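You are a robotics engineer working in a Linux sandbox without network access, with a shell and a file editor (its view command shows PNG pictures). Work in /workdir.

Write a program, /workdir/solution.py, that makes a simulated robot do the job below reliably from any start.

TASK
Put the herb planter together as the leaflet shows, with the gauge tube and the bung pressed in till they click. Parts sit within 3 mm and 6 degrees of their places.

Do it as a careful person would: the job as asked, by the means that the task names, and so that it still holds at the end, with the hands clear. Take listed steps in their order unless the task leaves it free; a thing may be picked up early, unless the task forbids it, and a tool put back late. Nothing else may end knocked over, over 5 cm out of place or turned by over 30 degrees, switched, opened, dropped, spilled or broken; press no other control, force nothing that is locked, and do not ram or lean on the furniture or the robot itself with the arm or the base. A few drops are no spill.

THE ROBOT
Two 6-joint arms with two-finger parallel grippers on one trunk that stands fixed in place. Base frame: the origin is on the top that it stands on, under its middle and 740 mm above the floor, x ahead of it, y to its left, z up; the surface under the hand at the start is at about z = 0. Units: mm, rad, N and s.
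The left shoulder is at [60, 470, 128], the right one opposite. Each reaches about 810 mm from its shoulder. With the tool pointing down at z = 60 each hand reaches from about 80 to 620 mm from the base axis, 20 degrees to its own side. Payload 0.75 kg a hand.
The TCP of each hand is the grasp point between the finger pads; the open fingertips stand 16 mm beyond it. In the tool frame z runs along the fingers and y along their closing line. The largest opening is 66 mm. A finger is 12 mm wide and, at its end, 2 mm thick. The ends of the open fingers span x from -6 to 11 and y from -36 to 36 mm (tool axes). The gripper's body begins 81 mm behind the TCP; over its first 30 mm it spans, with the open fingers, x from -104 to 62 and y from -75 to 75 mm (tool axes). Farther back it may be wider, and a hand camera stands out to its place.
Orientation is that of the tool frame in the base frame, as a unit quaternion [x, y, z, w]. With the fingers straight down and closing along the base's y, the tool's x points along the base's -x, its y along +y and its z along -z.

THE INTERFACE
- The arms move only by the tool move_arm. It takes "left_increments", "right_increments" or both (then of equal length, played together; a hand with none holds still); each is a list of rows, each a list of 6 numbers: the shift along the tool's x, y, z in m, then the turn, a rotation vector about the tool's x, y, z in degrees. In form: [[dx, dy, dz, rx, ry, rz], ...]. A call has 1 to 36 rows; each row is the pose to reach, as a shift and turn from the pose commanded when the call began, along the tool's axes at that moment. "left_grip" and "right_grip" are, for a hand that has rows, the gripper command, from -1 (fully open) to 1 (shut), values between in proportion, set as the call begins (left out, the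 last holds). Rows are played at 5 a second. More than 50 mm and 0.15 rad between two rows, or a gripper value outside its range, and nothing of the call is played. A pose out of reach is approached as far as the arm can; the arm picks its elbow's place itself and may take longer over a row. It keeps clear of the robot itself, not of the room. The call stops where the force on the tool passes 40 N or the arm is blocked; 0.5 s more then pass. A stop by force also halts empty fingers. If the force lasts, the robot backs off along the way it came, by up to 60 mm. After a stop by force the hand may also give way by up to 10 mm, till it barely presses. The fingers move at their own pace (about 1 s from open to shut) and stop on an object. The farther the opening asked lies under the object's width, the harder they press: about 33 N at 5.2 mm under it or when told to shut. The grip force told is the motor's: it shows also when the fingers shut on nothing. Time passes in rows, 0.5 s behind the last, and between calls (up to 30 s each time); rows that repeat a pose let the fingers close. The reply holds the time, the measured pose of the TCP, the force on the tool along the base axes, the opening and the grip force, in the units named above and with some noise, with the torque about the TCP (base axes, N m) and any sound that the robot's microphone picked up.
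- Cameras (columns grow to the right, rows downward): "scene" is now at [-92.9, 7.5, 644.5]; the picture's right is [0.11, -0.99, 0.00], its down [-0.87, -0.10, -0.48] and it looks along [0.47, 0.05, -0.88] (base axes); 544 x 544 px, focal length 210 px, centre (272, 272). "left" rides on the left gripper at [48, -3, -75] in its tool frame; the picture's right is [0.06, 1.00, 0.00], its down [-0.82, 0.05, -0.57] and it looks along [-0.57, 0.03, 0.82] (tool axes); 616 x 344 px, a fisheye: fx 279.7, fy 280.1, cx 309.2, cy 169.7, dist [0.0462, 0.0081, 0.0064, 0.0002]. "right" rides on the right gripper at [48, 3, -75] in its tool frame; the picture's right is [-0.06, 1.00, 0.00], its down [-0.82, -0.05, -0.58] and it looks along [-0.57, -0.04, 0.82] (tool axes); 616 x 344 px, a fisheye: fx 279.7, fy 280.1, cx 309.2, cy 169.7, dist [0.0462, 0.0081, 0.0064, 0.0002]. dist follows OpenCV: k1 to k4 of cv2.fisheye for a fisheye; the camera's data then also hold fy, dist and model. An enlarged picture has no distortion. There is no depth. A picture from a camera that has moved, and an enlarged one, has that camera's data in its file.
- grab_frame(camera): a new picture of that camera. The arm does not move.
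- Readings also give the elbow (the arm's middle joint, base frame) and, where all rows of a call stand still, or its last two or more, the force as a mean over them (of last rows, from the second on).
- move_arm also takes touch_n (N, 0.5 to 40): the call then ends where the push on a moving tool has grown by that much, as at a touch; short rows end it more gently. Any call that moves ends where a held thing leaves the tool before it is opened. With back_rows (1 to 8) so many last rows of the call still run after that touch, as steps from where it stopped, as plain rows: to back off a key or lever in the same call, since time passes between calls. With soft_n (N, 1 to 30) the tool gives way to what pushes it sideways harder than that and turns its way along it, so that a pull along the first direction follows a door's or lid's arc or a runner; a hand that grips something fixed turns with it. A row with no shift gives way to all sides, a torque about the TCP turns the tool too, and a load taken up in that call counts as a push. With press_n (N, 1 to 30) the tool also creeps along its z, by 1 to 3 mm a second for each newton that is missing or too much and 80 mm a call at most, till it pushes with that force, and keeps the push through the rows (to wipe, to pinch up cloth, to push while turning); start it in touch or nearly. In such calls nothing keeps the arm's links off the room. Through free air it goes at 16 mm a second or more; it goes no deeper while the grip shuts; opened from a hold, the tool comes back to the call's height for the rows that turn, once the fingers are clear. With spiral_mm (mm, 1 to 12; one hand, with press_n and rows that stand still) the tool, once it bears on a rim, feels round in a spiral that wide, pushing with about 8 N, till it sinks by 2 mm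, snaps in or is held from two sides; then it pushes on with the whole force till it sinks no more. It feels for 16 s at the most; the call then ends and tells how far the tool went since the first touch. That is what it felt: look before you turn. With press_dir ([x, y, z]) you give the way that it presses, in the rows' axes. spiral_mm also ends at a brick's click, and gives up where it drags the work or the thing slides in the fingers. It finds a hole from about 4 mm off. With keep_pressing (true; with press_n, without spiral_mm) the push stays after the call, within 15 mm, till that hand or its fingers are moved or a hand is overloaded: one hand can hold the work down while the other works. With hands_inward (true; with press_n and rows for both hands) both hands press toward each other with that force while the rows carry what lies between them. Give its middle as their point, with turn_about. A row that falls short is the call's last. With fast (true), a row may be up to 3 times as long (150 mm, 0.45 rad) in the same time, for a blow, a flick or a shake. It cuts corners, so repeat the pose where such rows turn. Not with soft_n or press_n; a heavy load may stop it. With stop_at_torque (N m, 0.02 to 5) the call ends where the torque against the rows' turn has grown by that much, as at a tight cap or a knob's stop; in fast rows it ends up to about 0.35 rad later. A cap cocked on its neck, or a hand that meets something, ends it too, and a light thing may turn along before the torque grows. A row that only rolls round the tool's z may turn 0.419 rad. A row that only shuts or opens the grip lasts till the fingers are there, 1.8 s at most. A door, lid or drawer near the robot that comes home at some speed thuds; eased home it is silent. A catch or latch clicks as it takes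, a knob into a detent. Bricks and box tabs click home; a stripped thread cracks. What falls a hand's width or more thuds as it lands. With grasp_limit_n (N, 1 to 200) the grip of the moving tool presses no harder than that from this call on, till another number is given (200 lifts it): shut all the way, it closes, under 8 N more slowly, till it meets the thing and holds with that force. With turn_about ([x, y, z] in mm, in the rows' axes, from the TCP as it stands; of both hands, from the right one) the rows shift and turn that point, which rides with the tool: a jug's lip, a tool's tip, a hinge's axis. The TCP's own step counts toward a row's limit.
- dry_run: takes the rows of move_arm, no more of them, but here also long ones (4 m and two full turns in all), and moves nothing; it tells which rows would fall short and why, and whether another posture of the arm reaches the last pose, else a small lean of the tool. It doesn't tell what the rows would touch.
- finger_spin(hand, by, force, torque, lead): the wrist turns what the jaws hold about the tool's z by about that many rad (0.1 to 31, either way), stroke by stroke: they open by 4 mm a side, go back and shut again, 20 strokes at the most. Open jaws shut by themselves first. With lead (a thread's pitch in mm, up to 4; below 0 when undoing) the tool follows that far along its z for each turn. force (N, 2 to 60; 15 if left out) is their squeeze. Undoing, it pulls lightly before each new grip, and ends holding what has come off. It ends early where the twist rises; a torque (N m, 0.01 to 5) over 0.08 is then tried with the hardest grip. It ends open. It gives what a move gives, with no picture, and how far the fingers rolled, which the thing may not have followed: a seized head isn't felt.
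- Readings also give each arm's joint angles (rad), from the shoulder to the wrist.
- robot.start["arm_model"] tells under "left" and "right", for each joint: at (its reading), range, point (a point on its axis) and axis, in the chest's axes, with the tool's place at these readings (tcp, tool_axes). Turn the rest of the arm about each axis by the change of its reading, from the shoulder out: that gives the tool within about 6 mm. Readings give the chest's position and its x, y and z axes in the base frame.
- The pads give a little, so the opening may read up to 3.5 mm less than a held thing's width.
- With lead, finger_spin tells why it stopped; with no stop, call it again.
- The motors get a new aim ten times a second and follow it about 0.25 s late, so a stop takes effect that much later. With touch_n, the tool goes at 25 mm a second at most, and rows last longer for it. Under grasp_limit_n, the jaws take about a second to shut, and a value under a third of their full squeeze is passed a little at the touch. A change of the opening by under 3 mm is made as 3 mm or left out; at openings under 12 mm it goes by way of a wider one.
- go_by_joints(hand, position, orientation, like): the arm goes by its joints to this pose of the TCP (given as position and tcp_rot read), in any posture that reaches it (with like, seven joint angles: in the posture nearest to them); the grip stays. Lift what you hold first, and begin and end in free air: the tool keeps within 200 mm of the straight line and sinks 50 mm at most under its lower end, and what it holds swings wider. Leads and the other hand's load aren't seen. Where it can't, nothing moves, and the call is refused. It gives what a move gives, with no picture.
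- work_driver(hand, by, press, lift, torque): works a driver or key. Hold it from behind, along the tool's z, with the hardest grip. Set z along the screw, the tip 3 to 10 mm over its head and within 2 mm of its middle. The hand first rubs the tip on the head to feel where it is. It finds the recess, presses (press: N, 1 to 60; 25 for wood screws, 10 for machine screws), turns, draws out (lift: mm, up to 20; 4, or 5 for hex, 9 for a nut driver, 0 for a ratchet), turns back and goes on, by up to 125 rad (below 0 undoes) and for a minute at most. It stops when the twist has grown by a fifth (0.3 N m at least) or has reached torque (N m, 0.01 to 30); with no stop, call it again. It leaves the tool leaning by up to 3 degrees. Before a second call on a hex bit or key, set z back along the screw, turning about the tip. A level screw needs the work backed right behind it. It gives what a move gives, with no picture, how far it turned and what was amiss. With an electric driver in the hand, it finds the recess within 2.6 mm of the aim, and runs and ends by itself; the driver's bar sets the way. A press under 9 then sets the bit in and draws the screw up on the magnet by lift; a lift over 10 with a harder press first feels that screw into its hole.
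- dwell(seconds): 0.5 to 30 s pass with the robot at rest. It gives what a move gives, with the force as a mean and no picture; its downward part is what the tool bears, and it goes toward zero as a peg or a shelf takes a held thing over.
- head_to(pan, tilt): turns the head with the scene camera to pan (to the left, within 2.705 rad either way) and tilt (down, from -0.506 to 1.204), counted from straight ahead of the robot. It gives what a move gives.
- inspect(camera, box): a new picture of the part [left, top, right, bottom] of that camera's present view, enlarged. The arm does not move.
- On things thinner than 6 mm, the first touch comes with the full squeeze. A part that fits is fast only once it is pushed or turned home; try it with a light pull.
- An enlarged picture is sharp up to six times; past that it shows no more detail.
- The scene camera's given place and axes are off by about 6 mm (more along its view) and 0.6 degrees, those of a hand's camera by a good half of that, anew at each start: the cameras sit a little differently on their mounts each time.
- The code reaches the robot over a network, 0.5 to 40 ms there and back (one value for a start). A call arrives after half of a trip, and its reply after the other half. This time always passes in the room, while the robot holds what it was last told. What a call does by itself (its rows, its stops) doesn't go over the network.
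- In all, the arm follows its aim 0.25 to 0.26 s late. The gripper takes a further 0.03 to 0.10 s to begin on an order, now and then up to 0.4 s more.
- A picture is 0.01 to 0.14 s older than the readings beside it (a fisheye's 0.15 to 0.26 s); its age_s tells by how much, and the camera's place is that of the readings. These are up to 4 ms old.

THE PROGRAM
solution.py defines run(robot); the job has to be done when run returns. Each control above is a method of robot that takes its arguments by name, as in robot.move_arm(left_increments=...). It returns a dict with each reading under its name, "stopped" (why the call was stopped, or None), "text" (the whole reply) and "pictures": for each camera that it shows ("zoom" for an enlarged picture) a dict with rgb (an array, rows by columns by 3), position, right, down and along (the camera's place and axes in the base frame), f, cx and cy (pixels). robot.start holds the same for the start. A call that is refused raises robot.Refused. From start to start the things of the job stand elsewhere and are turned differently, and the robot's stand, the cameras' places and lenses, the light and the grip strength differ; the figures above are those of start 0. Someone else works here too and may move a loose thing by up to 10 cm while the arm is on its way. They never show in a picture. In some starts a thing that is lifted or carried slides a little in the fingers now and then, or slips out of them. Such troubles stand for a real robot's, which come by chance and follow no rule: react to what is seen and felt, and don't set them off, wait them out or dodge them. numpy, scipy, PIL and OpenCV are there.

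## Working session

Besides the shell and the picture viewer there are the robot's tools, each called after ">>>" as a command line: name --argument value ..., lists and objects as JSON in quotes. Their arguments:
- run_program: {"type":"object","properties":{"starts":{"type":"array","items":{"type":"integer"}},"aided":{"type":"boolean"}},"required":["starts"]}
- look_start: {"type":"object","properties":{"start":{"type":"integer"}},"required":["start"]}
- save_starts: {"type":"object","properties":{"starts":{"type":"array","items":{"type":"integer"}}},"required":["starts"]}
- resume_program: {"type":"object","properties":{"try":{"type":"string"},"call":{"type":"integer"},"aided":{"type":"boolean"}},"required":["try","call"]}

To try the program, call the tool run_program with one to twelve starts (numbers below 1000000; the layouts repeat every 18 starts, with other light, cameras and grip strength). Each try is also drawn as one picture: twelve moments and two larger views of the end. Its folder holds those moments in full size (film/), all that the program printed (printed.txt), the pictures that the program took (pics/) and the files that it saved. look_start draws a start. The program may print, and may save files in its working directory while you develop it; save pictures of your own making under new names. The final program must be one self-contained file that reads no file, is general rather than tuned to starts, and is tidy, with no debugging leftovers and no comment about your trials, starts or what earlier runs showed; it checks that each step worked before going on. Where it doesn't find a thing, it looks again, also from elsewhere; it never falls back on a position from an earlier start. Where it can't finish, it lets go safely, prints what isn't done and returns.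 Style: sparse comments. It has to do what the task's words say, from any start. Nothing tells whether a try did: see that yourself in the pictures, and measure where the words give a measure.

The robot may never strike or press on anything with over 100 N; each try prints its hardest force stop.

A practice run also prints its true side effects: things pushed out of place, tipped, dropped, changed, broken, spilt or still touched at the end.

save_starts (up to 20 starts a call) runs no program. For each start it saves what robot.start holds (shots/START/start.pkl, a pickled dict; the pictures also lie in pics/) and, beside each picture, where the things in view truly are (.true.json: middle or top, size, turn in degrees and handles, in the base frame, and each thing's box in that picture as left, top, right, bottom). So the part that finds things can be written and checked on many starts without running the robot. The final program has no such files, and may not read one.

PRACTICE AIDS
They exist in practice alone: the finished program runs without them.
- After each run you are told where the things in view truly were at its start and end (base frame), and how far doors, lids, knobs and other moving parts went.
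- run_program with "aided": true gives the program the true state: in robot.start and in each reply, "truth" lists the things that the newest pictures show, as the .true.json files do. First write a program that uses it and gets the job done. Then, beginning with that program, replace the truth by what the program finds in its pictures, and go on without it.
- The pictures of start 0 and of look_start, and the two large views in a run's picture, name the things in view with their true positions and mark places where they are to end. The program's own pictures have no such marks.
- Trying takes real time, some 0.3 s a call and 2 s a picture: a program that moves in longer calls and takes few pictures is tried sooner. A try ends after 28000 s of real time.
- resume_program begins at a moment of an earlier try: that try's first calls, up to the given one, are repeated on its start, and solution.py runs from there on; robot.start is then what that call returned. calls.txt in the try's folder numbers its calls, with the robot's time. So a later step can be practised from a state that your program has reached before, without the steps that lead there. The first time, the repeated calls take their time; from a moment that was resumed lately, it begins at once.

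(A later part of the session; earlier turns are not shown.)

```bash
cd /workdir && wc -l dev/*.py && cat dev/a_core.py
```

```text
   436 dev/a_core.py
   388 dev/b_vision.py
    48 dev/base0.py
   214 dev/c_plan.py
    25 dev/cam0.py
   626 dev/d_skills.py
    10 dev/dump.py
    94 dev/e_debug.py
     6 dev/ed.py
    71 dev/fit0.py
    12 dev/kin0.py
    10 dev/mkset.py
    54 dev/off.py
    18 dev/p1.py
    11 dev/p2.py
     6 dev/q1.py
    25 dev/q2.py
    18 dev/s1.py
    48 dev/s10.py
    39 dev/s11.py
    19 dev/s12.py
    14 dev/s13.py
    11 dev/s14.py
    25 dev/s2.py
    18 dev/s3.py
    32 dev/s4.py
    28 dev/s5.py
    25 dev/s6.py
    13 dev/s7.py
    28 dev/s8.py
    16 dev/s9.py
    28 dev/t1.py
    21 dev/t2.py
    27 dev/t3.py
    52 dev/t4.py
    24 dev/t5.py
    14 dev/top.py
    13 dev/v1.py
    31 dev/v2.py
     7 dev/v3.py
     8 dev/v4.py
    17 dev/v5.py
     8 dev/v6.py
  2638 total
"""Assemble the herb planter: float, deck, gauge tube, bung, then the three seedlings."""
import copy
import re
from collections import Counter, namedtuple
from contextlib import suppress
from functools import cache
from itertools import product

import cv2
import numpy as np
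from scipy.spatial import ConvexHull
from scipy.spatial.transform import Rotation

UP = np.array([0.0, 0.0, 1.0])
inv = np.linalg.inv
norm = np.linalg.norm


class Trouble(Exception):
    """A step went wrong; the job goes on from a fresh look."""


# ---------------------------------------------------------------- geometry

def unit(v):
    return v / (norm(v, axis=-1, keepdims=True) + 1e-12)


def spin(axis, angle):
    """Homogeneous turns about x, y or z (axis 0, 1, 2)."""
    angle = np.asarray(angle, float)
    i, j = (axis + 1) % 3, (axis + 2) % 3
    T = np.zeros(angle.shape + (4, 4))
    T[..., axis, axis] = T[..., 3, 3] = 1
    T[..., i, i] = T[..., j, j] = np.cos(angle)
    T[..., j, i] = np.sin(angle)
    T[..., i, j] = -T[..., j, i]
    return T


def shift(v):
    v = np.asarray(v, float)
    T = np.zeros(v.shape[:-1] + (4, 4)) + np.eye(4)
    T[..., :3, 3] = v
    return T


def pose(R, p):
    T = shift(p)
    T[:3, :3] = R
    return T


def twist(x):
    return pose(cv2.Rodrigues(np.array(x[3:], float))[0], x[:3])


def untwist(T):
    return np.r_[T[:3, 3], Rotation.from_matrix(T[:3, :3]).as_rotvec()]


def flat(x, y, yaw, z=0.0):
    return shift([x, y, z]) @ spin(2, yaw)


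def carry(T, points):
    return points @ np.swapaxes(T[..., :3, :3], -1, -2) + T[..., None, :3, 3]


def spot(T, point):
    return T[:3, :3] @ point + T[:3, 3]


def yaw_of(T):
    return np.arctan2(T[1, 0], T[0, 0])


def tilt_of(T):
    return np.degrees(np.arccos(np.clip(T[..., 2, 2], -1, 1)))


def lathe(profile, centre=(0, 0), sides=48):
    a = np.arange(sides) * 2 * np.pi / sides
    return np.vstack([np.c_[centre[0] + r * np.cos(a), centre[1] + r * np.sin(a), np.full(sides, z)]
                      for r, z in profile])


def slab(half_x, half_y, radius, heights, sides=24):
    a = (np.arange(sides) + 0.5) * 2 * np.pi / sides
    x = np.sign(np.cos(a)) * (half_x - radius) + radius * np.cos(a) / np.cos(a[0])
    y = np.sign(np.sin(a)) * (half_y - radius) + radius * np.sin(a) / np.cos(a[0])
    return np.vstack([np.c_[x, y, np.full(sides, z)] for z in heights])


def box(xs, ys, zs):
    return np.array([[x, y, z] for x in xs for y in ys for z in zs], float)


def planes(points):
    return np.unique(ConvexHull(points).equations.round(4), axis=0)


# ---------------------------------------------------------------- shapes

class Shape:
    """Convex blocks that take up room, and convex faces (material, points) that show in pictures."""

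    def __init__(self, blocks, faces=(), profile=None):
        self.blocks = [planes(b) for b in blocks]
        self.faces = list(faces)
        self.profile = profile
        corners = np.vstack(blocks)
        self.low, self.high = corners.min(0), corners.max(0)
        self.middle = (self.low + self.high) / 2
        self.balls = None
        if profile:
            rings = [(np.interp(z, *np.transpose(p)[::-1]), z) for _, p in profile
                     for z in np.linspace(p[0][1], p[-1][1], 2 + int(p[-1][1] - p[0][1]) // 15)]
            self.balls = np.c_[lathe(rings, sides=8), np.zeros(8 * len(rings))]

    def distance(self, points, limit):
        out = np.full(len(points), float(limit), np.float32)
        near = np.flatnonzero(((points > self.low - limit) & (points < self.high + limit)).all(1))
        for block in self.blocks if len(near) else ():
            gaps = block[:, :3].astype(np.float32) @ points[near].T + block[:, 3:].astype(np.float32)
            out[near] = np.minimum(out[near], gaps.max(0))
        return out

    def hides(self, points, eye, margin):
        hidden = np.zeros(len(points), bool)
        for block in self.blocks:
            start = points @ block[:, :3].T + block[:, 3] - margin
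            end = block[:, :3] @ eye + block[:, 3] - margin
            cut = start / np.where(abs(start - end) < 1e-9, 1e-9, start - end)
            enter = np.where(start > 0, np.where(end > 0, 2, cut), 0).max(1)
            leave = np.where((start <= 0) & (end > 0), cut, 1).min(1)
            hidden |= enter < leave
        return hidden


def turned(*profile):
    return Shape([lathe(p, sides=16) for _, p in profile], [(m, lathe(p)) for m, p in profile], profile)


def pot(colour):
    shape = turned((colour, [(18, 0), (23.2, 40)]), (colour, [(27, 40), (27, 52.2)]),
                   ("leaf", [(12, 52.2), (18, 70), (16, 90)]))
    shape.faces[2:2] = (colour, lathe([(27, 52.2)])), ("hole", lathe([(23.8, 52.2)]))
    return shape


def board(half_x, half_y):
    return Shape([slab(half_x, half_y, 10, (0, 18), 8)], [("wood", slab(half_x, half_y, 10, z)) for z in ([18], [0, 18])])


def fingers(opening):
    """The two jaws in the tool frame."""
    def jaw(side, sections):
        return np.vstack([box(xs, [side * (opening / 2 + t) for t in ts], [z]) for z, xs, ts in sections])
    tips = [(16, (-1.7, 8.4), (0, 2)), (-25, (-8.5, 15.5), (0, 22))]
    roots = [tips[1], (-50, (-16, 34), (0, 34)), (-80, (-20, 34), (0, 34))]
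    return Shape([jaw(side, part) for side in (-1, 1) for part in (tips, roots)])


POTS = ("cress", "chive", "basil")
PARTS = ("float", "tube", "bung") + POTS
DECK_TOP, DECK_SEAT = 13.0, 53.1
HOLES = {"tube": (105, 20, 11.05), "bung": (105, -22, 9.05),
         "cress": (38, 0, 23.3), "chive": (-27, 0, 23.3), "basil": (-92, 0, 23.3)}
# Where the foot of each part belongs, in the tank's frame.
SEATS = {"deck": (0, 0, DECK_SEAT), "float": (105, 20, 4), "tube": (105, 20, 58), "bung": (105, -22, 57),
         "cress": (38, 0, 26.1), "chive": (-27, 0, 26.1), "basil": (-92, 0, 26.1)}
WELL = [(16.3, 4), (16.3, 25.5)]
SHAPES = {
    "tank": Shape([box((-135, 135), sorted((s * 44, s * 47.5)), (0, 60)) for s in (-1, 1)]
                  + [box(sorted((s * 131.5, s * 135)), (-47.5, 47.5), (0, 60)) for s in (-1, 1)]
                  + [box((-135, 135), (-47.5, 47.5), (0, 4)), lathe(WELL, SEATS["float"], 16)],
                  [("white", slab(135, 47.4, 8.2, (3.7, 59.6))), ("well", lathe(WELL[1:], SEATS["float"])),
                   ("hole", lathe([(14.15, 25.5)], SEATS["float"]))]),
    "deck": Shape([slab(135, 47.5, 8.5, (0, DECK_TOP), 8)],
                  [("deck", slab(135, 47.5, 8.5, [DECK_TOP]))]
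                  + [("hole", lathe([(r, DECK_TOP)], (x, y))) for x, y, r in HOLES.values()]),
    "float": turned(("white", [(11, 0), (12.45, 2.2), (12.45, 28.8), (11, 30.4)]), ("red", [(2.4, 30.4), (2.4, 72.2)]),
                    ("red", [(5.9, 72.2), (5.9, 84), (3.2, 89)])),
    "tube": turned(("glass", [(9.2, 0), (11, 2), (11, 8.2)]), ("white", [(14.4, 8.2), (14.4, 13.2)]),
                   ("glass", [(11, 13.2), (11, 60.2)]), ("white", [(11.1, 60.2), (11.1, 63.7), (10, 65.1)])),
    "bung": turned(("green", [(7.5, 0), (8.9, 2), (8.9, 9.1)]), ("green", [(12.4, 9.1), (12.4, 21.7), (11.1, 22.9)])),
    "cress": pot("yellow"), "chive": pot("blue"), "basil": pot("orange"),
    "gauge board": board(37.5, 100), "seedling board": board(42.5, 115),
    "leaflet": Shape([np.r_[box((-210, 210), (-97, 97), [0]), box((-210, 210), (-1, 1), [265])]],
                     [("white", np.r_[box((-210, 210), [-96], [1]), box((-210, 210), [0], [265])])]),
    "clutter": Shape([box((0, 560), (-400, 400), (0, 90))]),
    "stand": Shape([lathe([(52, 0), (52, 15)], sides=12),
                    np.r_[lathe([(26, 0)], sides=8), lathe([(26, 560)], (-90, 0), 8)]]),
    "shoulders": Shape([lathe([(113, 0), (113, 84)], (60, s * 470), 16) for s in (-1, 1)]),
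}


def hand_balls(opening):
    """Balls (x, y, z, radius) in the tool frame: on the fingertips, the fingers, then the body, camera and bracket."""
    balls = []
    for z in (16, 12, 7, 2, -4, -10, -17, -25, -33, -41, -50, -64):
        left, right, thick = (np.interp(-z, (-16, 25, 50), row) for row in ((-1.7, -8.5, -16), (8.4, 15.5, 34), (2, 22, 34)))
        corners = [(x, y) for x in (left, right) for y in (0, thick)] + [((left + right) / 2, thick)]
        balls += [(x, s * (opening / 2 + y), z, (16 - z) / 40) for s in (-1, 1) for x, y in corners]
    balls += [(x, y, -94, 19) for x in (-10, 14) for y in np.linspace(-62, 62, 7)]
    balls += [(52, 0, -80, 17), (32, 0, -88, 14), (-30, 0, -115, 24), (-52, 0, -120, 22)]
    balls += [(x, y, z, 16) for x, z in ((-101, -101), (-109, -116), (-82, -112), (-78, -130), (-94, -126))
              for y in (-14, 14)]
    balls += [(0, 0, z, 40) for z in (-130, -165, -200)]
    return np.array(balls, float)


TIPS, FINGERS, BODY = slice(0, 20), slice(20, 120), slice(120, None)


def clearance(world, poses, balls, limit=30.0, table=True):
    """The least gap between the balls, carried to each pose, and the things of the world."""
    points = carry(poses, balls[..., :3]).astype(np.float32)
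    radius = np.broadcast_to(balls[..., 3], points.shape[:-1])
    gap = (points[..., 2] - radius).min(-1) if table else np.full(points.shape[:-2], limit)
    every, span = points.reshape(-1, 3), limit + radius.max()
    corners = box(*zip(every.min(0), every.max(0)))
    for name, T in world.items():
        shape, bounds = SHAPES[name], carry(inv(T), corners)
        if (bounds.min(0) < shape.high + span).all() and (bounds.max(0) > shape.low - span).all():
            far = shape.distance(carry(inv(T).astype(np.float32), every), span).reshape(radius.shape)
            gap = np.minimum(gap, (far - radius).min(-1))
    return np.minimum(gap, limit)


def without(world, *names):
    return {name: T for name, T in world.items() if name not in names}


# ---------------------------------------------------------------- arms

UPPER_ARM, FOREARM, HAND, KINK = 305.9, 300.0, 199.7, 0.1958
JOINT_LOW = np.array([-3.0, -1.7, 0.42, -2.4, 0.3, -2.93])
JOINT_HIGH = np.array([3.0, 1.17, 3.0, 2.4, 2.14, 2.93])
LEVER = np.array([450, 450, 350, 200, 200, 100])
STIFFNESS = np.array([350, 350, 380, 87, 87, 87]) * 1000.0
FRICTION = np.array([[-3, -13, -8, -5, -6, -4], [3, 9, 6, 5, 6, 4]]) / 1000
# How far an arm may differ from its model: base shift and tilt, joint zeros, then the camera on its mount.
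ARM_SPREAD = [5, 2, 1, 0.004, 0.004, 0.01, 0.006, 0.006, 0.033, 0.03, 0.04, 3, 3, 3, 0.005, 0.005, 0.005]
WIDEST = 66.0


class Arm:
    """Joint values are as the motors read them; poses are where the tool truly is."""

    def __init__(self, robot, name):
        self.robot, self.name = robot, name
        start = robot.start
        self.shoulder = np.add(start["chest position"], start["arm_model"][name]["point"][1])
        self.side = np.sign(self.shoulder[1])
        self.lag = FRICTION.copy()
        self.clicks, self.adrift = 0, False
        self.take(start)
        self.aim = self.q.copy()
        self.bracket = inv(self.read) @ camera_pose(start["pictures"][name])
        self.bracket[:3, 3] = 48, -3 * self.side, -75
        self.correct(np.zeros(len(ARM_SPREAD)))
        self.rest = self.joints(flat(290, 480 * self.side, 0, 270) @ spin(1, np.pi - 0.15))

    def correct(self, error):
        self.base = shift(self.shoulder) @ twist([*error[:5], 0]) @ shift(-self.shoulder)
        self.offset, self.mount = error[5:11], self.bracket @ twist(error[11:])

    def take(self, reply):
        self.read = pose(Rotation.from_quat(reply[self.name + "_tcp_rot"]).as_matrix(), reply[self.name + "_position"])
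        self.q = self.solve(self.read)
        self.opening = reply[self.name + "_width"]
        self.force = np.array(reply[self.name + "_contact_force"])

    def links(self, q):
        """Wrist and tool frames of the ideal arm."""
        base = shift(self.shoulder) @ spin(2, q[..., 0])
        elbow = base @ spin(1, q[..., 1] + KINK) @ shift(UPPER_ARM * UP)
        wrist = elbow @ spin(1, q[..., 2] - KINK) @ shift(FOREARM * UP)
        return wrist, wrist @ spin(2, q[..., 3]) @ spin(1, q[..., 4]) @ spin(2, q[..., 5]) @ shift(HAND * UP)

    def solve(self, T):
        w = T[..., :3, 3] - HAND * T[..., :3, 2] - self.shoulder
        r, d = np.hypot(w[..., 0], w[..., 1]), norm(w, axis=-1)
        azimuth = np.arctan2(w[..., 1], w[..., 0])
        bend = np.arccos(np.clip((UPPER_ARM ** 2 + d * d - FOREARM ** 2) / (2 * UPPER_ARM * d), -1, 1))
        upper = np.arctan2(r, w[..., 2]) - bend
        fore = np.arctan2(r - UPPER_ARM * np.sin(upper), w[..., 2] - UPPER_ARM * np.cos(upper))
        M = spin(1, -fore) @ spin(2, -azimuth) @ T
        return np.stack([azimuth, upper - KINK, fore - upper + KINK, np.arctan2(M[..., 1, 2], M[..., 0, 2]),
                         np.arccos(np.clip(M[..., 2, 2], -1, 1)), np.arctan2(M[..., 2, 1], -M[..., 2, 0])], -1)

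    def tool(self, q=None):
        return self.base @ self.links((self.q if q is None else q) + self.offset)[1]

    def joints(self, T):
        return self.solve(inv(self.base) @ T) - self.offset

    def slack(self, T):
        q = self.joints(T)
        return np.minimum(q - JOINT_LOW, JOINT_HIGH - q).min(-1)

    def room(self, world, q, balls, limit=30.0):
        """Clearance of the hand, what it holds and the forearm."""
        wrist, tool = (self.base @ T for T in self.links(q + self.offset))
        forearm = np.array([(0, 0, z, 42) for z in (-40, -90, -150, -220, -290)], float)
        return np.minimum(clearance(world, tool, balls, limit),
                          clearance(without(world, "shoulders"), wrist, forearm, limit))

    def play(self, path, opening=None, **options):
        """Command the joint rows of path."""
        if opening is not None:
            options[self.name + "_grip"] = float(np.clip(1 - 2 * opening / WIDEST, -1, 1))
        for first in range(0, len(path), 36):
            part = np.array(path[first:first + 36])
            steps = [untwist(T) for T in inv(self.links(self.aim)[1]) @ self.links(part)[1]]
            rows = (np.array(steps) * ([0.001] * 3 + [180 / np.pi] * 3)).tolist()
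            reply = self.robot.move_arm(**{self.name + "_increments": rows}, **options)
            self.take(reply)
            self.clicks += bool(re.search(r"^heard.*(snap|click)", reply["text"], re.MULTILINE))
            if reply["stopped"] or "out of reach" in reply["text"]:
                self.aim, self.adrift = self.q.copy(), True
                raise Trouble(f"the {self.name} arm: {(reply['stopped'] or 'fell short').splitlines()[0]}")
            self.aim = part[-1]

    def anchor(self):
        """After a stop the commanded pose is known only roughly; in free air, set it anew."""
        if self.adrift:
            self.adrift, T = False, self.links(self.aim)[1]
            self.take(self.robot.go_by_joints(hand=self.name, position=T[:3, 3].tolist(),
                                              orientation=Rotation.from_matrix(T[:3, :3]).as_quat().tolist()))

    def sweep(self, waypoints, pace=1.0, **options):
        """Go through joint waypoints, easing in and out."""
        points = np.array([self.aim, *waypoints])
        fine = np.vstack([np.linspace(a, b, 30, endpoint=False) for a, b in zip(points, points[1:])] + [points[-1:]])
        T = self.links(fine)[1]
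        turn = norm(np.diff(T[:, :3, :3], axis=0), axis=(1, 2)) / np.sqrt(2)
        length = np.r_[0, np.cumsum(np.maximum(norm(np.diff(T[:, :3, 3], axis=0), axis=1) / 44, turn / 0.135) + 1e-9)]
        count = int(np.ceil(length[-1] / pace)) + 3
        speed = np.minimum(1, np.minimum(np.arange(1, count + 1), np.arange(count, 0, -1)) / 2.5)
        marks = np.cumsum(speed) / speed.sum() * length[-1]
        self.play(np.transpose([np.interp(marks, length, column) for column in fine.T]), **options)
        self.lag = FRICTION + 0.7 * (self.lag - FRICTION).mean(0)

    def wait(self, rows=2, **options):
        self.play([self.aim] * rows, **options)

    def allowance(self, way):
        return self.lag.mean(0) + way * (self.lag[1] - self.lag[0]) / 2

    def step(self, T, push=0.0):
        """A short move to T that allows for the joints' friction, pushing down with push (N) on top."""
        goal = self.joints(T)
        rise = (self.tool(goal + 1e-4 * np.eye(6))[:, 2, 3] - T[2, 3]) / 1e-4
        load = -push * rise / STIFFNESS
        way = np.clip((goal + load - self.q) * LEVER / 0.6, -1, 1)
        aim = goal + load + self.allowance(way)
        rows = int(max(norm((goal - self.q) * LEVER) / 8, abs(aim - self.aim).max() / 0.05)) + 1
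        self.play(np.linspace(self.aim, aim, rows + 1)[1:])
        return goal, way

    def learn(self, goal, way):
        """Correct the friction allowance by what a free step missed."""
        self.lag += 0.7 * (goal - self.q) * np.array([-way, way]).clip(0)
        self.lag = np.clip(self.lag, FRICTION - 0.02, FRICTION + 0.02)

    def miss(self, T):
        error = untwist(inv(T) @ self.tool())
        return np.hypot(norm(error[:3]), 80 * norm(error[3:]))

    def settle(self, T, within=0.7, tries=6):
        for _ in range(tries):
            if self.miss(T) < within:
                break
            self.learn(*self.step(T))

    def lower(self, T, careful=0.0, limit=7.0):
        """Go straight down to T, over the last careful mm in small steps. Returns the height left where it touched."""
        def height():
            return self.tool()[2, 3] - T[2, 3]
        level, free = height(), None
        while level > 0:
            level = max(0, level - np.clip((level - careful) / 2, 2.5, 14))
            move = self.step(shift(level * UP) @ T)
            if free is not None and self.force[2] - free > limit and height() > level + 0.5:
                self.step(self.tool())
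                return height()
            self.learn(*move)
            free = max(self.force[2], 2) if free is None else 0.7 * free + 0.3 * self.force[2]
        return None

    def rise(self, height):
        """Go straight up, as far as the joints allow."""
        line = shift(np.outer(np.r_[3, 8, 16, np.linspace(height, 24, int(height / 8) - 2)[::-1]], UP)) @ self.tool()
        line = line[self.slack(line) > min(0, self.slack(self.tool()) - 0.02)]
        for T in line[:3]:
            self.learn(*self.step(T))
        if len(line) > 3:
            path = self.joints(line[3:])
            self.play(path + self.allowance(np.clip((path[-1] - self.q) * LEVER / 2, -1, 1)))


def camera_pose(picture):
    u, _, v = np.linalg.svd(np.c_[picture["right"], picture["down"], picture["along"]])
    return pose(u @ v, picture["position"])


def route(arm, world, goal, balls, want=25.0):
    """Joint waypoints to goal that keep the wanted gap, or as much of it as both ends have."""
    start, rng = arm.q, np.random.default_rng(0)
    ends = arm.room(world, np.array([start, goal]), balls, want)
    t = np.linspace(0, 1, 15)[:, None]
    best, best_cost = None, np.inf
    for spread in (0, 0.1, 0.2, 0.35, 0.5):
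        count = 60 if spread else 1
        noise = spread * (rng.normal(size=(count, 1, 6)) * [0.5, 0.5, 0.5, 0.3, 0.5, 0.5] + [0, -0.7, 0, 0, 0, 0])
        vias = start + (goal - start) * rng.uniform([0.05, 0.55], [0.45, 0.95], (count, 2))[..., None] + noise
        vias = np.clip(vias, np.minimum(JOINT_LOW, start), np.maximum(JOINT_HIGH, start))
        nodes = [np.tile(start, (count, 1)), vias[:, 0], vias[:, 1], np.tile(goal, (count, 1))]
        paths = np.concatenate([a[:, None] + (b - a)[:, None] * t for a, b in zip(nodes, nodes[1:])], 1)
        gone = np.cumsum(norm(np.diff(paths, axis=1, prepend=paths[:, :1]) * LEVER, axis=2), 1)
        need = np.minimum(want, np.minimum(ends[0] - 1 + 0.15 * gone, ends[1] - 1 + 0.15 * (gone[:, -1:] - gone)))
        short = (need - arm.room(world, paths, balls, want)).max(1).clip(0)
        cost = 100 * short + gone[:, -1]
        k = cost.argmin()
        if cost[k] < best_cost:
            best, best_cost, lack = [*vias[k], goal], cost[k], short[k]
        if lack < 1:
            break
    if lack > 0.6 * want:
        raise Trouble(f"no free way for the {arm.name} arm")
    return best
```

```bash
cd /workdir && cat dev/b_vision.py
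```

```text
# ---------------------------------------------------------------- pictures

OPPONENT = np.array([[1 / 3, 1, 0.5], [1 / 3, -1, 0.5], [1 / 3, 0, -1]], np.float32)
MAT = np.array([128, 136, 118], np.float32)
# Mean, spread and correlations of each material in log brightness, red against green and yellow against blue.
COLOURS = (
    ("mat", (-0.17, -0.069, 0.090), (0.26, 0.022, 0.024), (0.1, -0.3, 0.09)),
    ("mat", (0.0, -0.055, 0.099), (0.08, 0.014, 0.014), (0.0, 0.0, 0.0)),
    ("deck", (0.16, -0.034, -0.012), (0.08, 0.019, 0.026), (0.0, 0.0, 0.3)),
    ("deck", (-0.40, -0.055, -0.010), (0.25, 0.024, 0.030), (0.0, 0.0, 0.08)),
    ("well", (-0.54, -0.007, 0.100), (0.23, 0.022, 0.032), (0.0, -0.3, 0.53)),
    ("wood", (0.17, 0.129, 0.289), (0.25, 0.054, 0.061), (-0.2, -0.3, 0.83)),
    ("white", (0.47, 0.005, 0.050), (0.10, 0.028, 0.042), (0.0, 0.0, 0.50)),
    ("grey", (0.10, 0.020, 0.115), (0.18, 0.028, 0.040), (-0.1, -0.4, 0.54)),
    ("red", (-0.39, 0.943, 0.570), (0.29, 0.233, 0.130), (-0.4, -0.4, 0.97)),
    ("green", (-0.20, -0.443, 0.195), (0.30, 0.085, 0.050), (0.1, -0.5, -0.27)),
    ("green", (-1.15, -0.380, 0.340), (0.25, 0.130, 0.070), (0.0, 0.0, 0.00)),
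    ("yellow", (-0.21, 0.217, 0.830), (0.32, 0.070, 0.106), (-0.4, -0.1, 0.66)),
    ("leaf", (-0.75, -0.424, 0.497), (0.41, 0.135, 0.137), (0.2, 0.2, -0.41)),
    ("soil", (-0.67, 0.133, 0.189), (0.33, 0.035, 0.028), (0.2, 0.0, 0.32)),
    ("blue", (-0.35, -0.233, -0.375), (0.35, 0.055, 0.081), (-0.4, -0.4, 0.85)),
    ("orange", (-0.42, 0.637, 0.697), (0.33, 0.126, 0.079), (-0.4, -0.2, 0.86)),
    ("black", (-1.3, 0.0, 0.03), (0.25, 0.04, 0.06), (0.0, 0.0, 0.3)),
)
# Other colours that may show where a material is, and how much they count.
KIN = {"white": {"grey": 0.75, "well": 0.3}, "glass": {"deck": 1, "white": 0.7, "grey": 0.7, "well": 0.7},
       "leaf": {"green": 0.5, "soil": 0.5}, "wood": dict.fromkeys(("yellow", "orange", "blue", "leaf", "soil"), 0.5)}


def classify(colour):
    """For each material, how likely (0 to 255) each pixel shows it."""
    level = colour[..., :1] + 15
    tone = np.concatenate([np.log(level / 142), colour[..., 1:] / level], -1)
    density = {"glass": 0}
    for material, mean, spread, (a, b, c) in COLOURS:
        whiten = inv(np.linalg.cholesky(np.array([[1, a, b], [a, 1, c], [b, c, 1]]) * np.outer(spread, spread)))
        miss = cv2.transform(tone, np.c_[whiten, -whiten @ mean])
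        fall = cv2.pow(1 + cv2.transform(miss * miss, np.full((1, 3), 0.2)), -4)
        density[material] = density.get(material, 0) + float(np.linalg.det(whiten)) * fall
    total = (sum(density.values()) + 0.05) / 255
    return {material: ((value + sum(k * density[m] for m, k in KIN.get(material, {}).items())) / total).astype(np.uint8)
            for material, value in density.items()}


def sample(image, pixels):
    rows = pixels.reshape(len(pixels), -1, 2).astype(np.float32)
    out = np.concatenate([cv2.remap(image, rows[k:k + 30000], None, cv2.INTER_LINEAR) for k in range(0, len(rows), 30000)])
    return out.reshape(pixels.shape[:-1] + image.shape[2:])


def shading(pixels, colours, size):
    """The mat's colour all over a picture: a smooth fit to samples that mostly show it."""
    def terms(points):
        u, v = np.moveaxis(2 * points / size - 1, -1, 0)
        return np.stack([np.ones_like(u), u, v, u * u, u * v, v * v], -1)

    rows, logs = terms(pixels), np.log(colours + 1.0)
    miss = logs - np.median(logs, 0)
    for _ in range(6):
        level = miss.mean(1)
        weight = (1 + (level / 0.12) ** 2 + (norm(miss - level[:, None], axis=1) / 0.025) ** 2) ** -2
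        fit = np.linalg.solve((rows.T * weight) @ rows + np.diag([0, 1, 1, 2, 2, 2]), (rows.T * weight) @ logs)
        miss = logs - rows @ fit
    grid = np.stack(np.meshgrid(*(np.linspace(0, side, 60) for side in size)), -1)
    return cv2.resize(np.exp(terms(grid) @ fit).astype(np.float32), size)


class Picture:
    """A picture balanced on the mat's colour. jaws is (tool pose in the camera's frame, opening)."""

    def __init__(self, data, pose, world, mat=MAT, jaws=None):
        self.pose = pose
        self.focal = np.array([data["f"], data.get("fy", data["f"])], np.float32)
        self.centre = np.array([data["cx"], data["cy"]], np.float32) - 0.5
        self.bend = data.get("dist")
        self.rgb = data["rgb"]
        self.jaws = jaws and (jaws[0], fingers(jaws[1]))
        floor = box(np.arange(-20, 560, 10), np.arange(-560, 560, 10), [0])
        floor = self.project(carry(inv(pose), floor[self.shows(world, floor)]))
        self.mat = mat = np.median(sample(self.rgb, floor), 0) + 1 if len(floor) > 60 else mat
        if not jaws:
            mat = shading(floor, sample(self.rgb, floor), self.rgb.shape[1::-1])
        self.colour = cv2.GaussianBlur((self.rgb * (MAT / mat)).astype(np.float32) @ OPPONENT, (0, 0), 0.8)
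        self.odds = classify(self.colour)

    def project(self, points):
        """Pixels of points given in the camera's frame."""
        if self.bend is None:
            scale = 1 / np.maximum(points[..., 2], 1)
        else:
            r = np.hypot(points[..., 0], points[..., 1]) + 1e-6
            angle = np.arctan2(r, points[..., 2])
            scale = angle * np.polyval([*self.bend[::-1], 1], angle * angle) / r
        return self.centre + self.focal * points[..., :2] * scale[..., None]

    def shows(self, world, points, camera=None):
        """Which points of the base frame are in the picture and hidden by nothing."""
        camera = self.pose if camera is None else camera
        pixels = self.project(carry(inv(camera), points))
        seen = ((pixels > 5) & (pixels < np.array(self.rgb.shape[1::-1]) - 6)).all(1)
        points = points + 3 * unit(camera[:3, 3] - points)
        screens = [(SHAPES[name], T, -0.8) for name, T in world.items() if name != "shoulders"]
        if self.jaws:
            screens.append((self.jaws[1], camera @ self.jaws[0], 1.5))
        for shape, T, margin in screens:
            seen[seen] = ~shape.hides(carry(inv(T), points[seen]), spot(inv(T), camera[:3, 3]), margin)
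        return seen

    def masked(self, world, names):
        """A copy in which the named things show neither white nor glass."""
        mask = np.ones(self.rgb.shape[:2], np.uint8)
        for name in set(names) & set(world):
            T = inv(self.pose) @ world[name]
            points, _, faces = outline(SHAPES[name], inv(T)[:3, 3], 2.5)
            cv2.fillPoly(mask, [self.project(carry(T, points[faces == 0])).round().astype(np.int32)], 0)
        mask, other = cv2.erode(mask, np.ones((3, 3), np.uint8)), copy.copy(self)
        other.odds = {**self.odds, **{material: self.odds[material] * mask for material in ("white", "glass")}}
        return other


def outline(shape, eye, step):
    """Points and directions along the outline of each face as seen from eye, and their faces."""
    points, ways, faces = [], [], []
    for index, (material, corners) in enumerate(shape.faces):
        if material == "leaf":
            continue
        rays = unit(corners - eye)
        axis = unit(rays.mean(0))
        across = unit(np.cross(axis, [0.36, 0.48, 0.8] if abs(axis @ [0.36, 0.48, 0.8]) < 0.9 else [1, 0, 0]))
        image = rays @ np.c_[across, np.cross(axis, across)] / np.maximum(rays @ axis, 0.05)[:, None]
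        ring = corners[cv2.convexHull((1000 * image).astype(np.float32), returnPoints=False)[:, 0]]
        sides = np.roll(ring, -1, 0) - ring
        ends = np.r_[0, np.cumsum(norm(sides, axis=1))]
        count = int(np.clip(ends[-1] / step, 16, 90))
        marks = (np.arange(count) + 0.5) * ends[-1] / count
        k = np.searchsorted(ends, marks) - 1
        points.append(ring[k] + unit(sides[k]) * (marks - ends[k])[:, None])
        ways.append(unit(sides[k]) * (-1 if material == "hole" else 1))
        faces += [index] * count
    return np.vstack(points), np.vstack(ways), np.array(faces)


def trace(picture, camera, world, name, reach):
    """Look for a thing's edges within reach (mm) of where they should be.

    Returns the outline points, how a twist of the thing moves them, how far off (pixels) and how clear each edge is.
    """
    shape, T = SHAPES[name], inv(camera) @ world[name]
    points, ways, faces = outline(shape, inv(T)[:3, 3], 2.5)
    seen = picture.shows(world, carry(world[name], points), camera)
    if seen.sum() < 6:
        return None
    points, ways, faces = points[seen], ways[seen], faces[seen]
    local = carry(T, points)
    pixels = picture.project(local)
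    slopes = (picture.project(local[:, None] + 0.1 * T[:3, :3].T) - pixels[:, None]) / 0.1
    along = unit(np.einsum("nk,nkj->nj", ways, slopes))
    outward = along[:, ::-1] * [1, -1]
    gain = np.einsum("nkj,nj->nk", slopes, outward)
    width = np.clip(reach * norm(gain, axis=1), 2.5, 70)
    steps = np.arange(-int(width.max()) - 4, int(width.max()) + 5)
    line = pixels[:, None] + steps[:, None] * outward[:, None]
    strip = sum(sample(picture.colour, line + k * along[:, None]) for k in (-1.5, 0, 1.5)) / 3
    slope = norm((strip[:, 4:-2] - strip[:, 2:-4]) * [1, 0.8, 0.8], axis=2)
    alike = np.zeros(strip.shape[:2])
    for index in np.unique(faces):
        material = [material for material, _ in shape.faces[:index + 1] if material != "hole"][-1]
        odds = sample(picture.odds[material], line[faces == index]) / 255
        alike[faces == index] = 0.5 + 0.5 * odds if material == "glass" else np.sqrt(odds)
    faint = 8 * np.sqrt(np.minimum(1, (strip[:, 3:-3, 0] + 10) / 130))
    doubt = 0.45 if picture.jaws and name in FLATS and reach <= 5 else 0.1
    clear = (slope / (slope + faint) * (doubt + (1 - doubt) * alike[:, :-6]) * (1 - 0.5 * alike[:, 6:]))[:, 1:-1]
    steps = steps[4:-4]
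    inside = ((line > 3) & (line < np.array(picture.rgb.shape[1::-1]) - 4)).all(2)[:, 4:-4]
    peaks = (slope[:, 1:-1] >= slope[:, :-2]) & (slope[:, 1:-1] > slope[:, 2:]) & (abs(steps) <= width[:, None]) & inside
    clear = clear * peaks
    k = (clear * np.exp(-1.5 * (steps / width[:, None]) ** 2)).argmax(1)
    a, b, c = (slope[np.arange(len(k)), k + j] for j in range(3))
    miss = steps[k] + np.clip(0.5 * (a - c) / np.minimum(a - 2 * b + c, -1e-6), -0.5, 0.5)
    return points, np.c_[gain, np.cross(points, gain)], miss, clear[np.arange(len(k)), k], width, faces


def adjust(pictures, names, model, spread, reaches, start=0.0):
    """Fit x, with the given spread about zero, so that the named things' edges match the pictures.

    model(x) gives the cameras' poses and the world. Returns x and, for each picture and thing, (support, points seen).
    """
    spread = np.asarray(spread, float)
    x = np.zeros(len(spread)) + start
    for reach in reaches:
        cameras, world = model(x)
        nudged = [model(x + 0.01 * row) for row in np.diag(spread)]
        rows, misses, clears, widths, support = [], [], [], [], {}
        for k, picture in enumerate(pictures):
            for name in names:
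                found = trace(picture, cameras[k], world, name, reach)
                support[k, name] = 0, 0
                if found is None:
                    continue
                _, moves, miss, clear, width, _ = found
                change = inv(world[name]) @ cameras[k] @ inv([c[k] for c, _ in nudged]) @ [w[name] for _, w in nudged]
                rates = np.c_[change[:, :3, 3], (change[:, [2, 0, 1], [1, 2, 0]] - change[:, [1, 2, 0], [2, 0, 1]]) / 2] / 0.01
                rows.append(moves @ rates.T)
                misses.append(miss)
                clears.append(clear * min(1, 120 / len(miss)))
                widths.append(width)
                support[k, name] = np.mean(np.minimum(1, clear / 0.35) / (1 + (2.5 * miss / width) ** 4)), len(miss)
        if not rows:
            break
        rows, miss, clear, noise = np.vstack(rows), np.hstack(misses), np.hstack(clears), np.hstack(widths) / 4
        step = np.zeros(len(x))
        for round_ in (2, 1.5, 1, 1):
            weight = clear / noise ** 2 / (1 + ((miss - rows @ step) / (round_ * noise)) ** 2)
            step = np.linalg.solve((rows.T * weight) @ rows + np.eye(len(x)), rows.T @ (weight * miss) - x / spread)
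        x = x + step * spread
    return x, support


def stitch(whole, tiles):
    """One large picture from the scene camera's whole view and enlarged parts of it."""
    data = {"f": 720.0, "cx": 680.0, "cy": 480.0}

    def warp(source, image):
        scale = data["f"] / source["f"]
        matrix = np.c_[scale * np.eye(2), [data[c] - 0.5 - scale * (source[c] - 0.5) for c in ("cx", "cy")]]
        return cv2.warpAffine(image, matrix, (1360, 1100), flags=cv2.INTER_CUBIC)

    base = warp(whole, whole["rgb"].astype(np.float32))
    data["rgb"] = base.copy()
    for tile in tiles:
        part = warp(tile, tile["rgb"].astype(np.float32))
        inner = warp(tile, np.pad(np.ones(np.subtract(tile["rgb"].shape[:2], 8), np.float32), 4)) > 0.9
        data["rgb"][inner] = part[inner] * np.median((base[inner][::50] + 1) / (part[inner][::50] + 1), 0)
    data["rgb"] = data["rgb"].clip(0, 255).astype(np.uint8)
    return data


# ---------------------------------------------------------------- finding things

BOARDS = ("gauge board", "seedling board")
FLATS = ("leaflet", "tank", "deck") + BOARDS
# The tilts (degrees) at which each part can rest.
POSTURES = {"float": (0, 90), "tube": (0, 92, 180), "bung": (0, 90, 180), **dict.fromkeys(POTS, (0, 77, 90))}


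def probes(name):
    """Groups of points (material, points, weight): on the thing its material shows, beside it not."""
    shape = SHAPES[name]
    material, corners = shape.faces[0]
    if name == "leaflet":
        def front(xs, ts):
            return np.array([[x, 96 * t - 96, 265 * t] for x in xs for t in ts])
        return [(material, front(np.linspace(-195, 195, 8), (0.04, 0.2, 0.5)), 1),
                (material, np.r_[front((-225, 225), (0.05, 0.2, 0.35)), front(np.linspace(-190, 190, 6), [-0.06])], -1)]
    if not shape.profile:
        x, y, z = corners.max(0)
        inner = box(np.linspace(6 - x, x - 6, 11), (6 - y, 0, y - 6), [z])
        outer = np.r_[box(np.linspace(-x, x, 6) * 0.9, (-y - 8, y + 8), [z]), box((-x - 8, x + 8), (-y / 2, 0, y / 2), [z])]
        if name == "deck":
            holes = np.array(list(HOLES.values()))
            inner = inner[(norm(inner[:, None, :2] - holes[:, :2], axis=2) > holes[:, 2] + 3).all(1)]
            return [(material, inner, 1), (material, outer, -0.5), (material, holes * [1, 1, 0] + z * UP, -0.5)]
        well = [(material, lathe([(15.3, 25), (15.3, 20)], SEATS["float"], 12), -0.4)] if name == "tank" else []
        return [(material, inner, 1), (material, outer, -1), *well]
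    groups, spots = [], ((0.2, -0.6), (0, 0), (0.2, 0.6)) if name == "bung" else ((0.6, -0.7), (0.9, 0), (0.6, 0.7))
    for material, profile in shape.profile:
        radii, heights = np.transpose(profile)
        zs = np.linspace(heights[0], heights[-1], 2 * int(1 + (heights[-1] - heights[0]) // 16) + 1)[1::2]
        rings = [(np.interp(z, heights, radii), z) for z in zs]
        weight = {"glass": 0.1, "white": 0.4}[material] if name == "tube" else 1 / len(shape.profile)
        if material == "leaf":
            groups.append((material, lathe([(6, z) for z in zs], sides=3), weight))
            continue
        groups.append((material, np.array([[r * c, r * s, z] for r, z in rings for c, s in spots]), weight))
        groups.append((material, np.array([[0, s * (r + 3.5), z] for r, z in rings for s in (-1, 1)]), -0.6 * weight))
    return groups


def facing(picture, name, poses):
    """Round parts turned about their axes so that their x looks at the camera."""
    if name not in PARTS:
        return poses
    eye = np.einsum("...ij,...i->...j", poses[..., :3, :3], picture.pose[:3, 3] - poses[..., :3, 3])
    return poses @ spin(2, np.arctan2(eye[..., 1], eye[..., 0]))


def colour_scores(picture, name, poses):
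    T = (inv(picture.pose) @ facing(picture, name, poses)).astype(np.float32)
    return sum(weight / 255 * sample(picture.odds[material], picture.project(carry(T, points.astype(np.float32)))).mean(1)
               for material, points, weight in probes(name))


def agreement(picture, world, name, T):
    """How well the colours fit what can be seen of a thing at T, 1 at best."""
    world, T, total, most = without(world, name), facing(picture, name, T), 0, 0.05
    for material, points, weight in probes(name):
        points = carry(T, points)
        seen = picture.shows({**world, name: T} if weight < 0 else world, points)
        odds = sample(picture.odds[material], picture.project(carry(inv(picture.pose), points))[None])[0] / 255
        total += weight * np.mean(odds * seen)
        most += max(weight, 0) * seen.mean()
    return max(0, total / most)


def ground(world, xy, margin=0.0):
    """The height of what a thing at xy would rest on."""
    height = np.zeros(len(xy))
    for name in set(world) & set(FLATS[1:]):
        local = carry(inv(world[name]), np.c_[xy, height])[:, :2]
        top = 4 if name == "tank" else SHAPES[name].high[2]
        over = (abs(local) < SHAPES[name].high[:2] + margin).all(1)
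        height = np.maximum(height, over * (world[name][2, 3] + top))
    return height


def heart(name):
    """The middle of a thing without its leaves."""
    return np.array([0, 0, 26.0]) if name in POTS else SHAPES[name].middle


def resting(name, tilt):
    """The pose of a thing that rests at this tilt (degrees) on z = 0, its middle over the origin."""
    T = spin(1, np.radians(tilt)) @ shift(-heart(name))
    solid = np.vstack([corners for material, corners in SHAPES[name].faces if material != "leaf"])
    return shift(-UP * (carry(T, solid)[:, 2].min() if tilt else T[2, 3])) @ T


def guesses(picture, world, name, area, level=0.0):
    """The poses within area (x and y ranges) whose colours fit best, unlike each other. Flat things lie at level."""
    world, step = without(world, name), 8 if name in FLATS else 5 if name in POTS else 2.5
    xy = box(*[np.arange(*limits, step) for limits in area], [0])[:, :2]
    key = {"float": "red", "tube": "white"}.get(name, SHAPES[name].faces[0][0])
    radius = {"leaflet": 100, "bung": 6, "float": 40}.get(name, 30)
    near = cv2.dilate(cv2.blur(picture.odds[key], (3, 3)), np.ones((int(
        2 * radius * picture.focal[0] / norm(picture.pose[:3, 3] - [*xy.mean(0), 0])) + 1,) * 2, np.uint8))
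    found = []
    for tilt in POSTURES.get(name, [0]):
        places = np.c_[xy, np.full(len(xy), level) if name in FLATS else ground(world, xy, -3 if tilt % 180 else 4)]
        rest = resting(name, tilt)
        tops = places + spot(rest, heart(name)) + 8 * UP
        good = sample(near, picture.project(carry(inv(picture.pose), tops))[:, None])[:, 0] > 110
        places = places[good][picture.shows({k: world[k] for k in ("leaflet", "stand") if k in world}, tops[good])]
        turns = (np.radians(np.arange(-126, -53, 4)) if name == "leaflet" else np.arange(60) * np.pi / 30 if name in FLATS
                 else np.arange(32) * np.pi / 16 if tilt % 180 else [0])
        for turn in turns if len(places) else ():
            poses = shift(places) @ (spin(2, turn) @ rest)
            score = colour_scores(picture, name, poses)
            found += [(score[k], tilt, poses[k]) for k in np.argsort(-score)[:6]]
    found.sort(key=lambda entry: -entry[0])
    sockets = {"tube": [(0, 0, 9.8)], "bung": [(0, 70, 9), (0, -70, 9)]}.get(name, ()) if "gauge board" in world else ()
    chosen = [(None, world["gauge board"] @ shift(socket)) for socket in sockets]
    ends = box([0], [0], [0, 60]) if name in PARTS else box([-100, 100], [0], [0])
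    for score, tilt, T in found:
        alike = [other for lean, other in chosen if lean == tilt]
        if (score > max(0.1, found[0][0] - 0.5) and len(alike) < (2 if tilt % 180 == 0 and name in PARTS else 5)
                and all(norm(carry(T - other, ends), axis=1).max() > 4 * step for other in alike)):
            chosen.append((tilt, T))
    return [T for _, T in chosen]


def refine(pictures, world, name, T, spread, reaches):
    """Move a thing from T so that its edges match. spread is for x, y, z, tilt and turn. Returns (support, pose)."""
    centre = shift(spot(T, heart(name)))

    def model(x):
        return [p.pose for p in pictures], {**world, name: centre @ twist(x) @ inv(centre) @ T}
    x, support = adjust(pictures, [name], model, np.array(spread)[[0, 0, 1, 2, 2, 3]] + 1e-4, reaches)
    shares, counts = np.minimum(list(support.values()), 60).T
    return shares @ counts / (counts.sum() + 8), model(x)[1][name]


def locate(pictures, world, name, starts, rough=True, lift=0.0):
    """The best (score, pose) of a thing that lies near one of the starts, and up to about lift above or below it."""
    world, best = without(world, name), (0.0, None)
    for T in starts:
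        if name in FLATS:
            spread, reaches = (15, lift, lift / 100 * (name == "deck"), 0.1), np.array([20, 14, 9, 6, 4, 3])
        else:
            spread = 5, 0.7 + lift, 0.07 if lift or 30 < tilt_of(T) < 150 else 0.01, 0.2
            reaches = np.array([8, 6, 4, 3, 2, 2]) * (1 if name in POTS else 0.7)
        support, T = refine(pictures, world, name, T, spread, reaches[0 if rough else -3:])
        score = support * np.sqrt(max(agreement(picture, world, name, T) for picture in pictures))
        alone = name not in BOARDS or all(norm((T - world[k])[:2, 3]) > 70 for k in set(world) & set(BOARDS))
        if score > best[0] and alone:
            best = score, T
    return best
```

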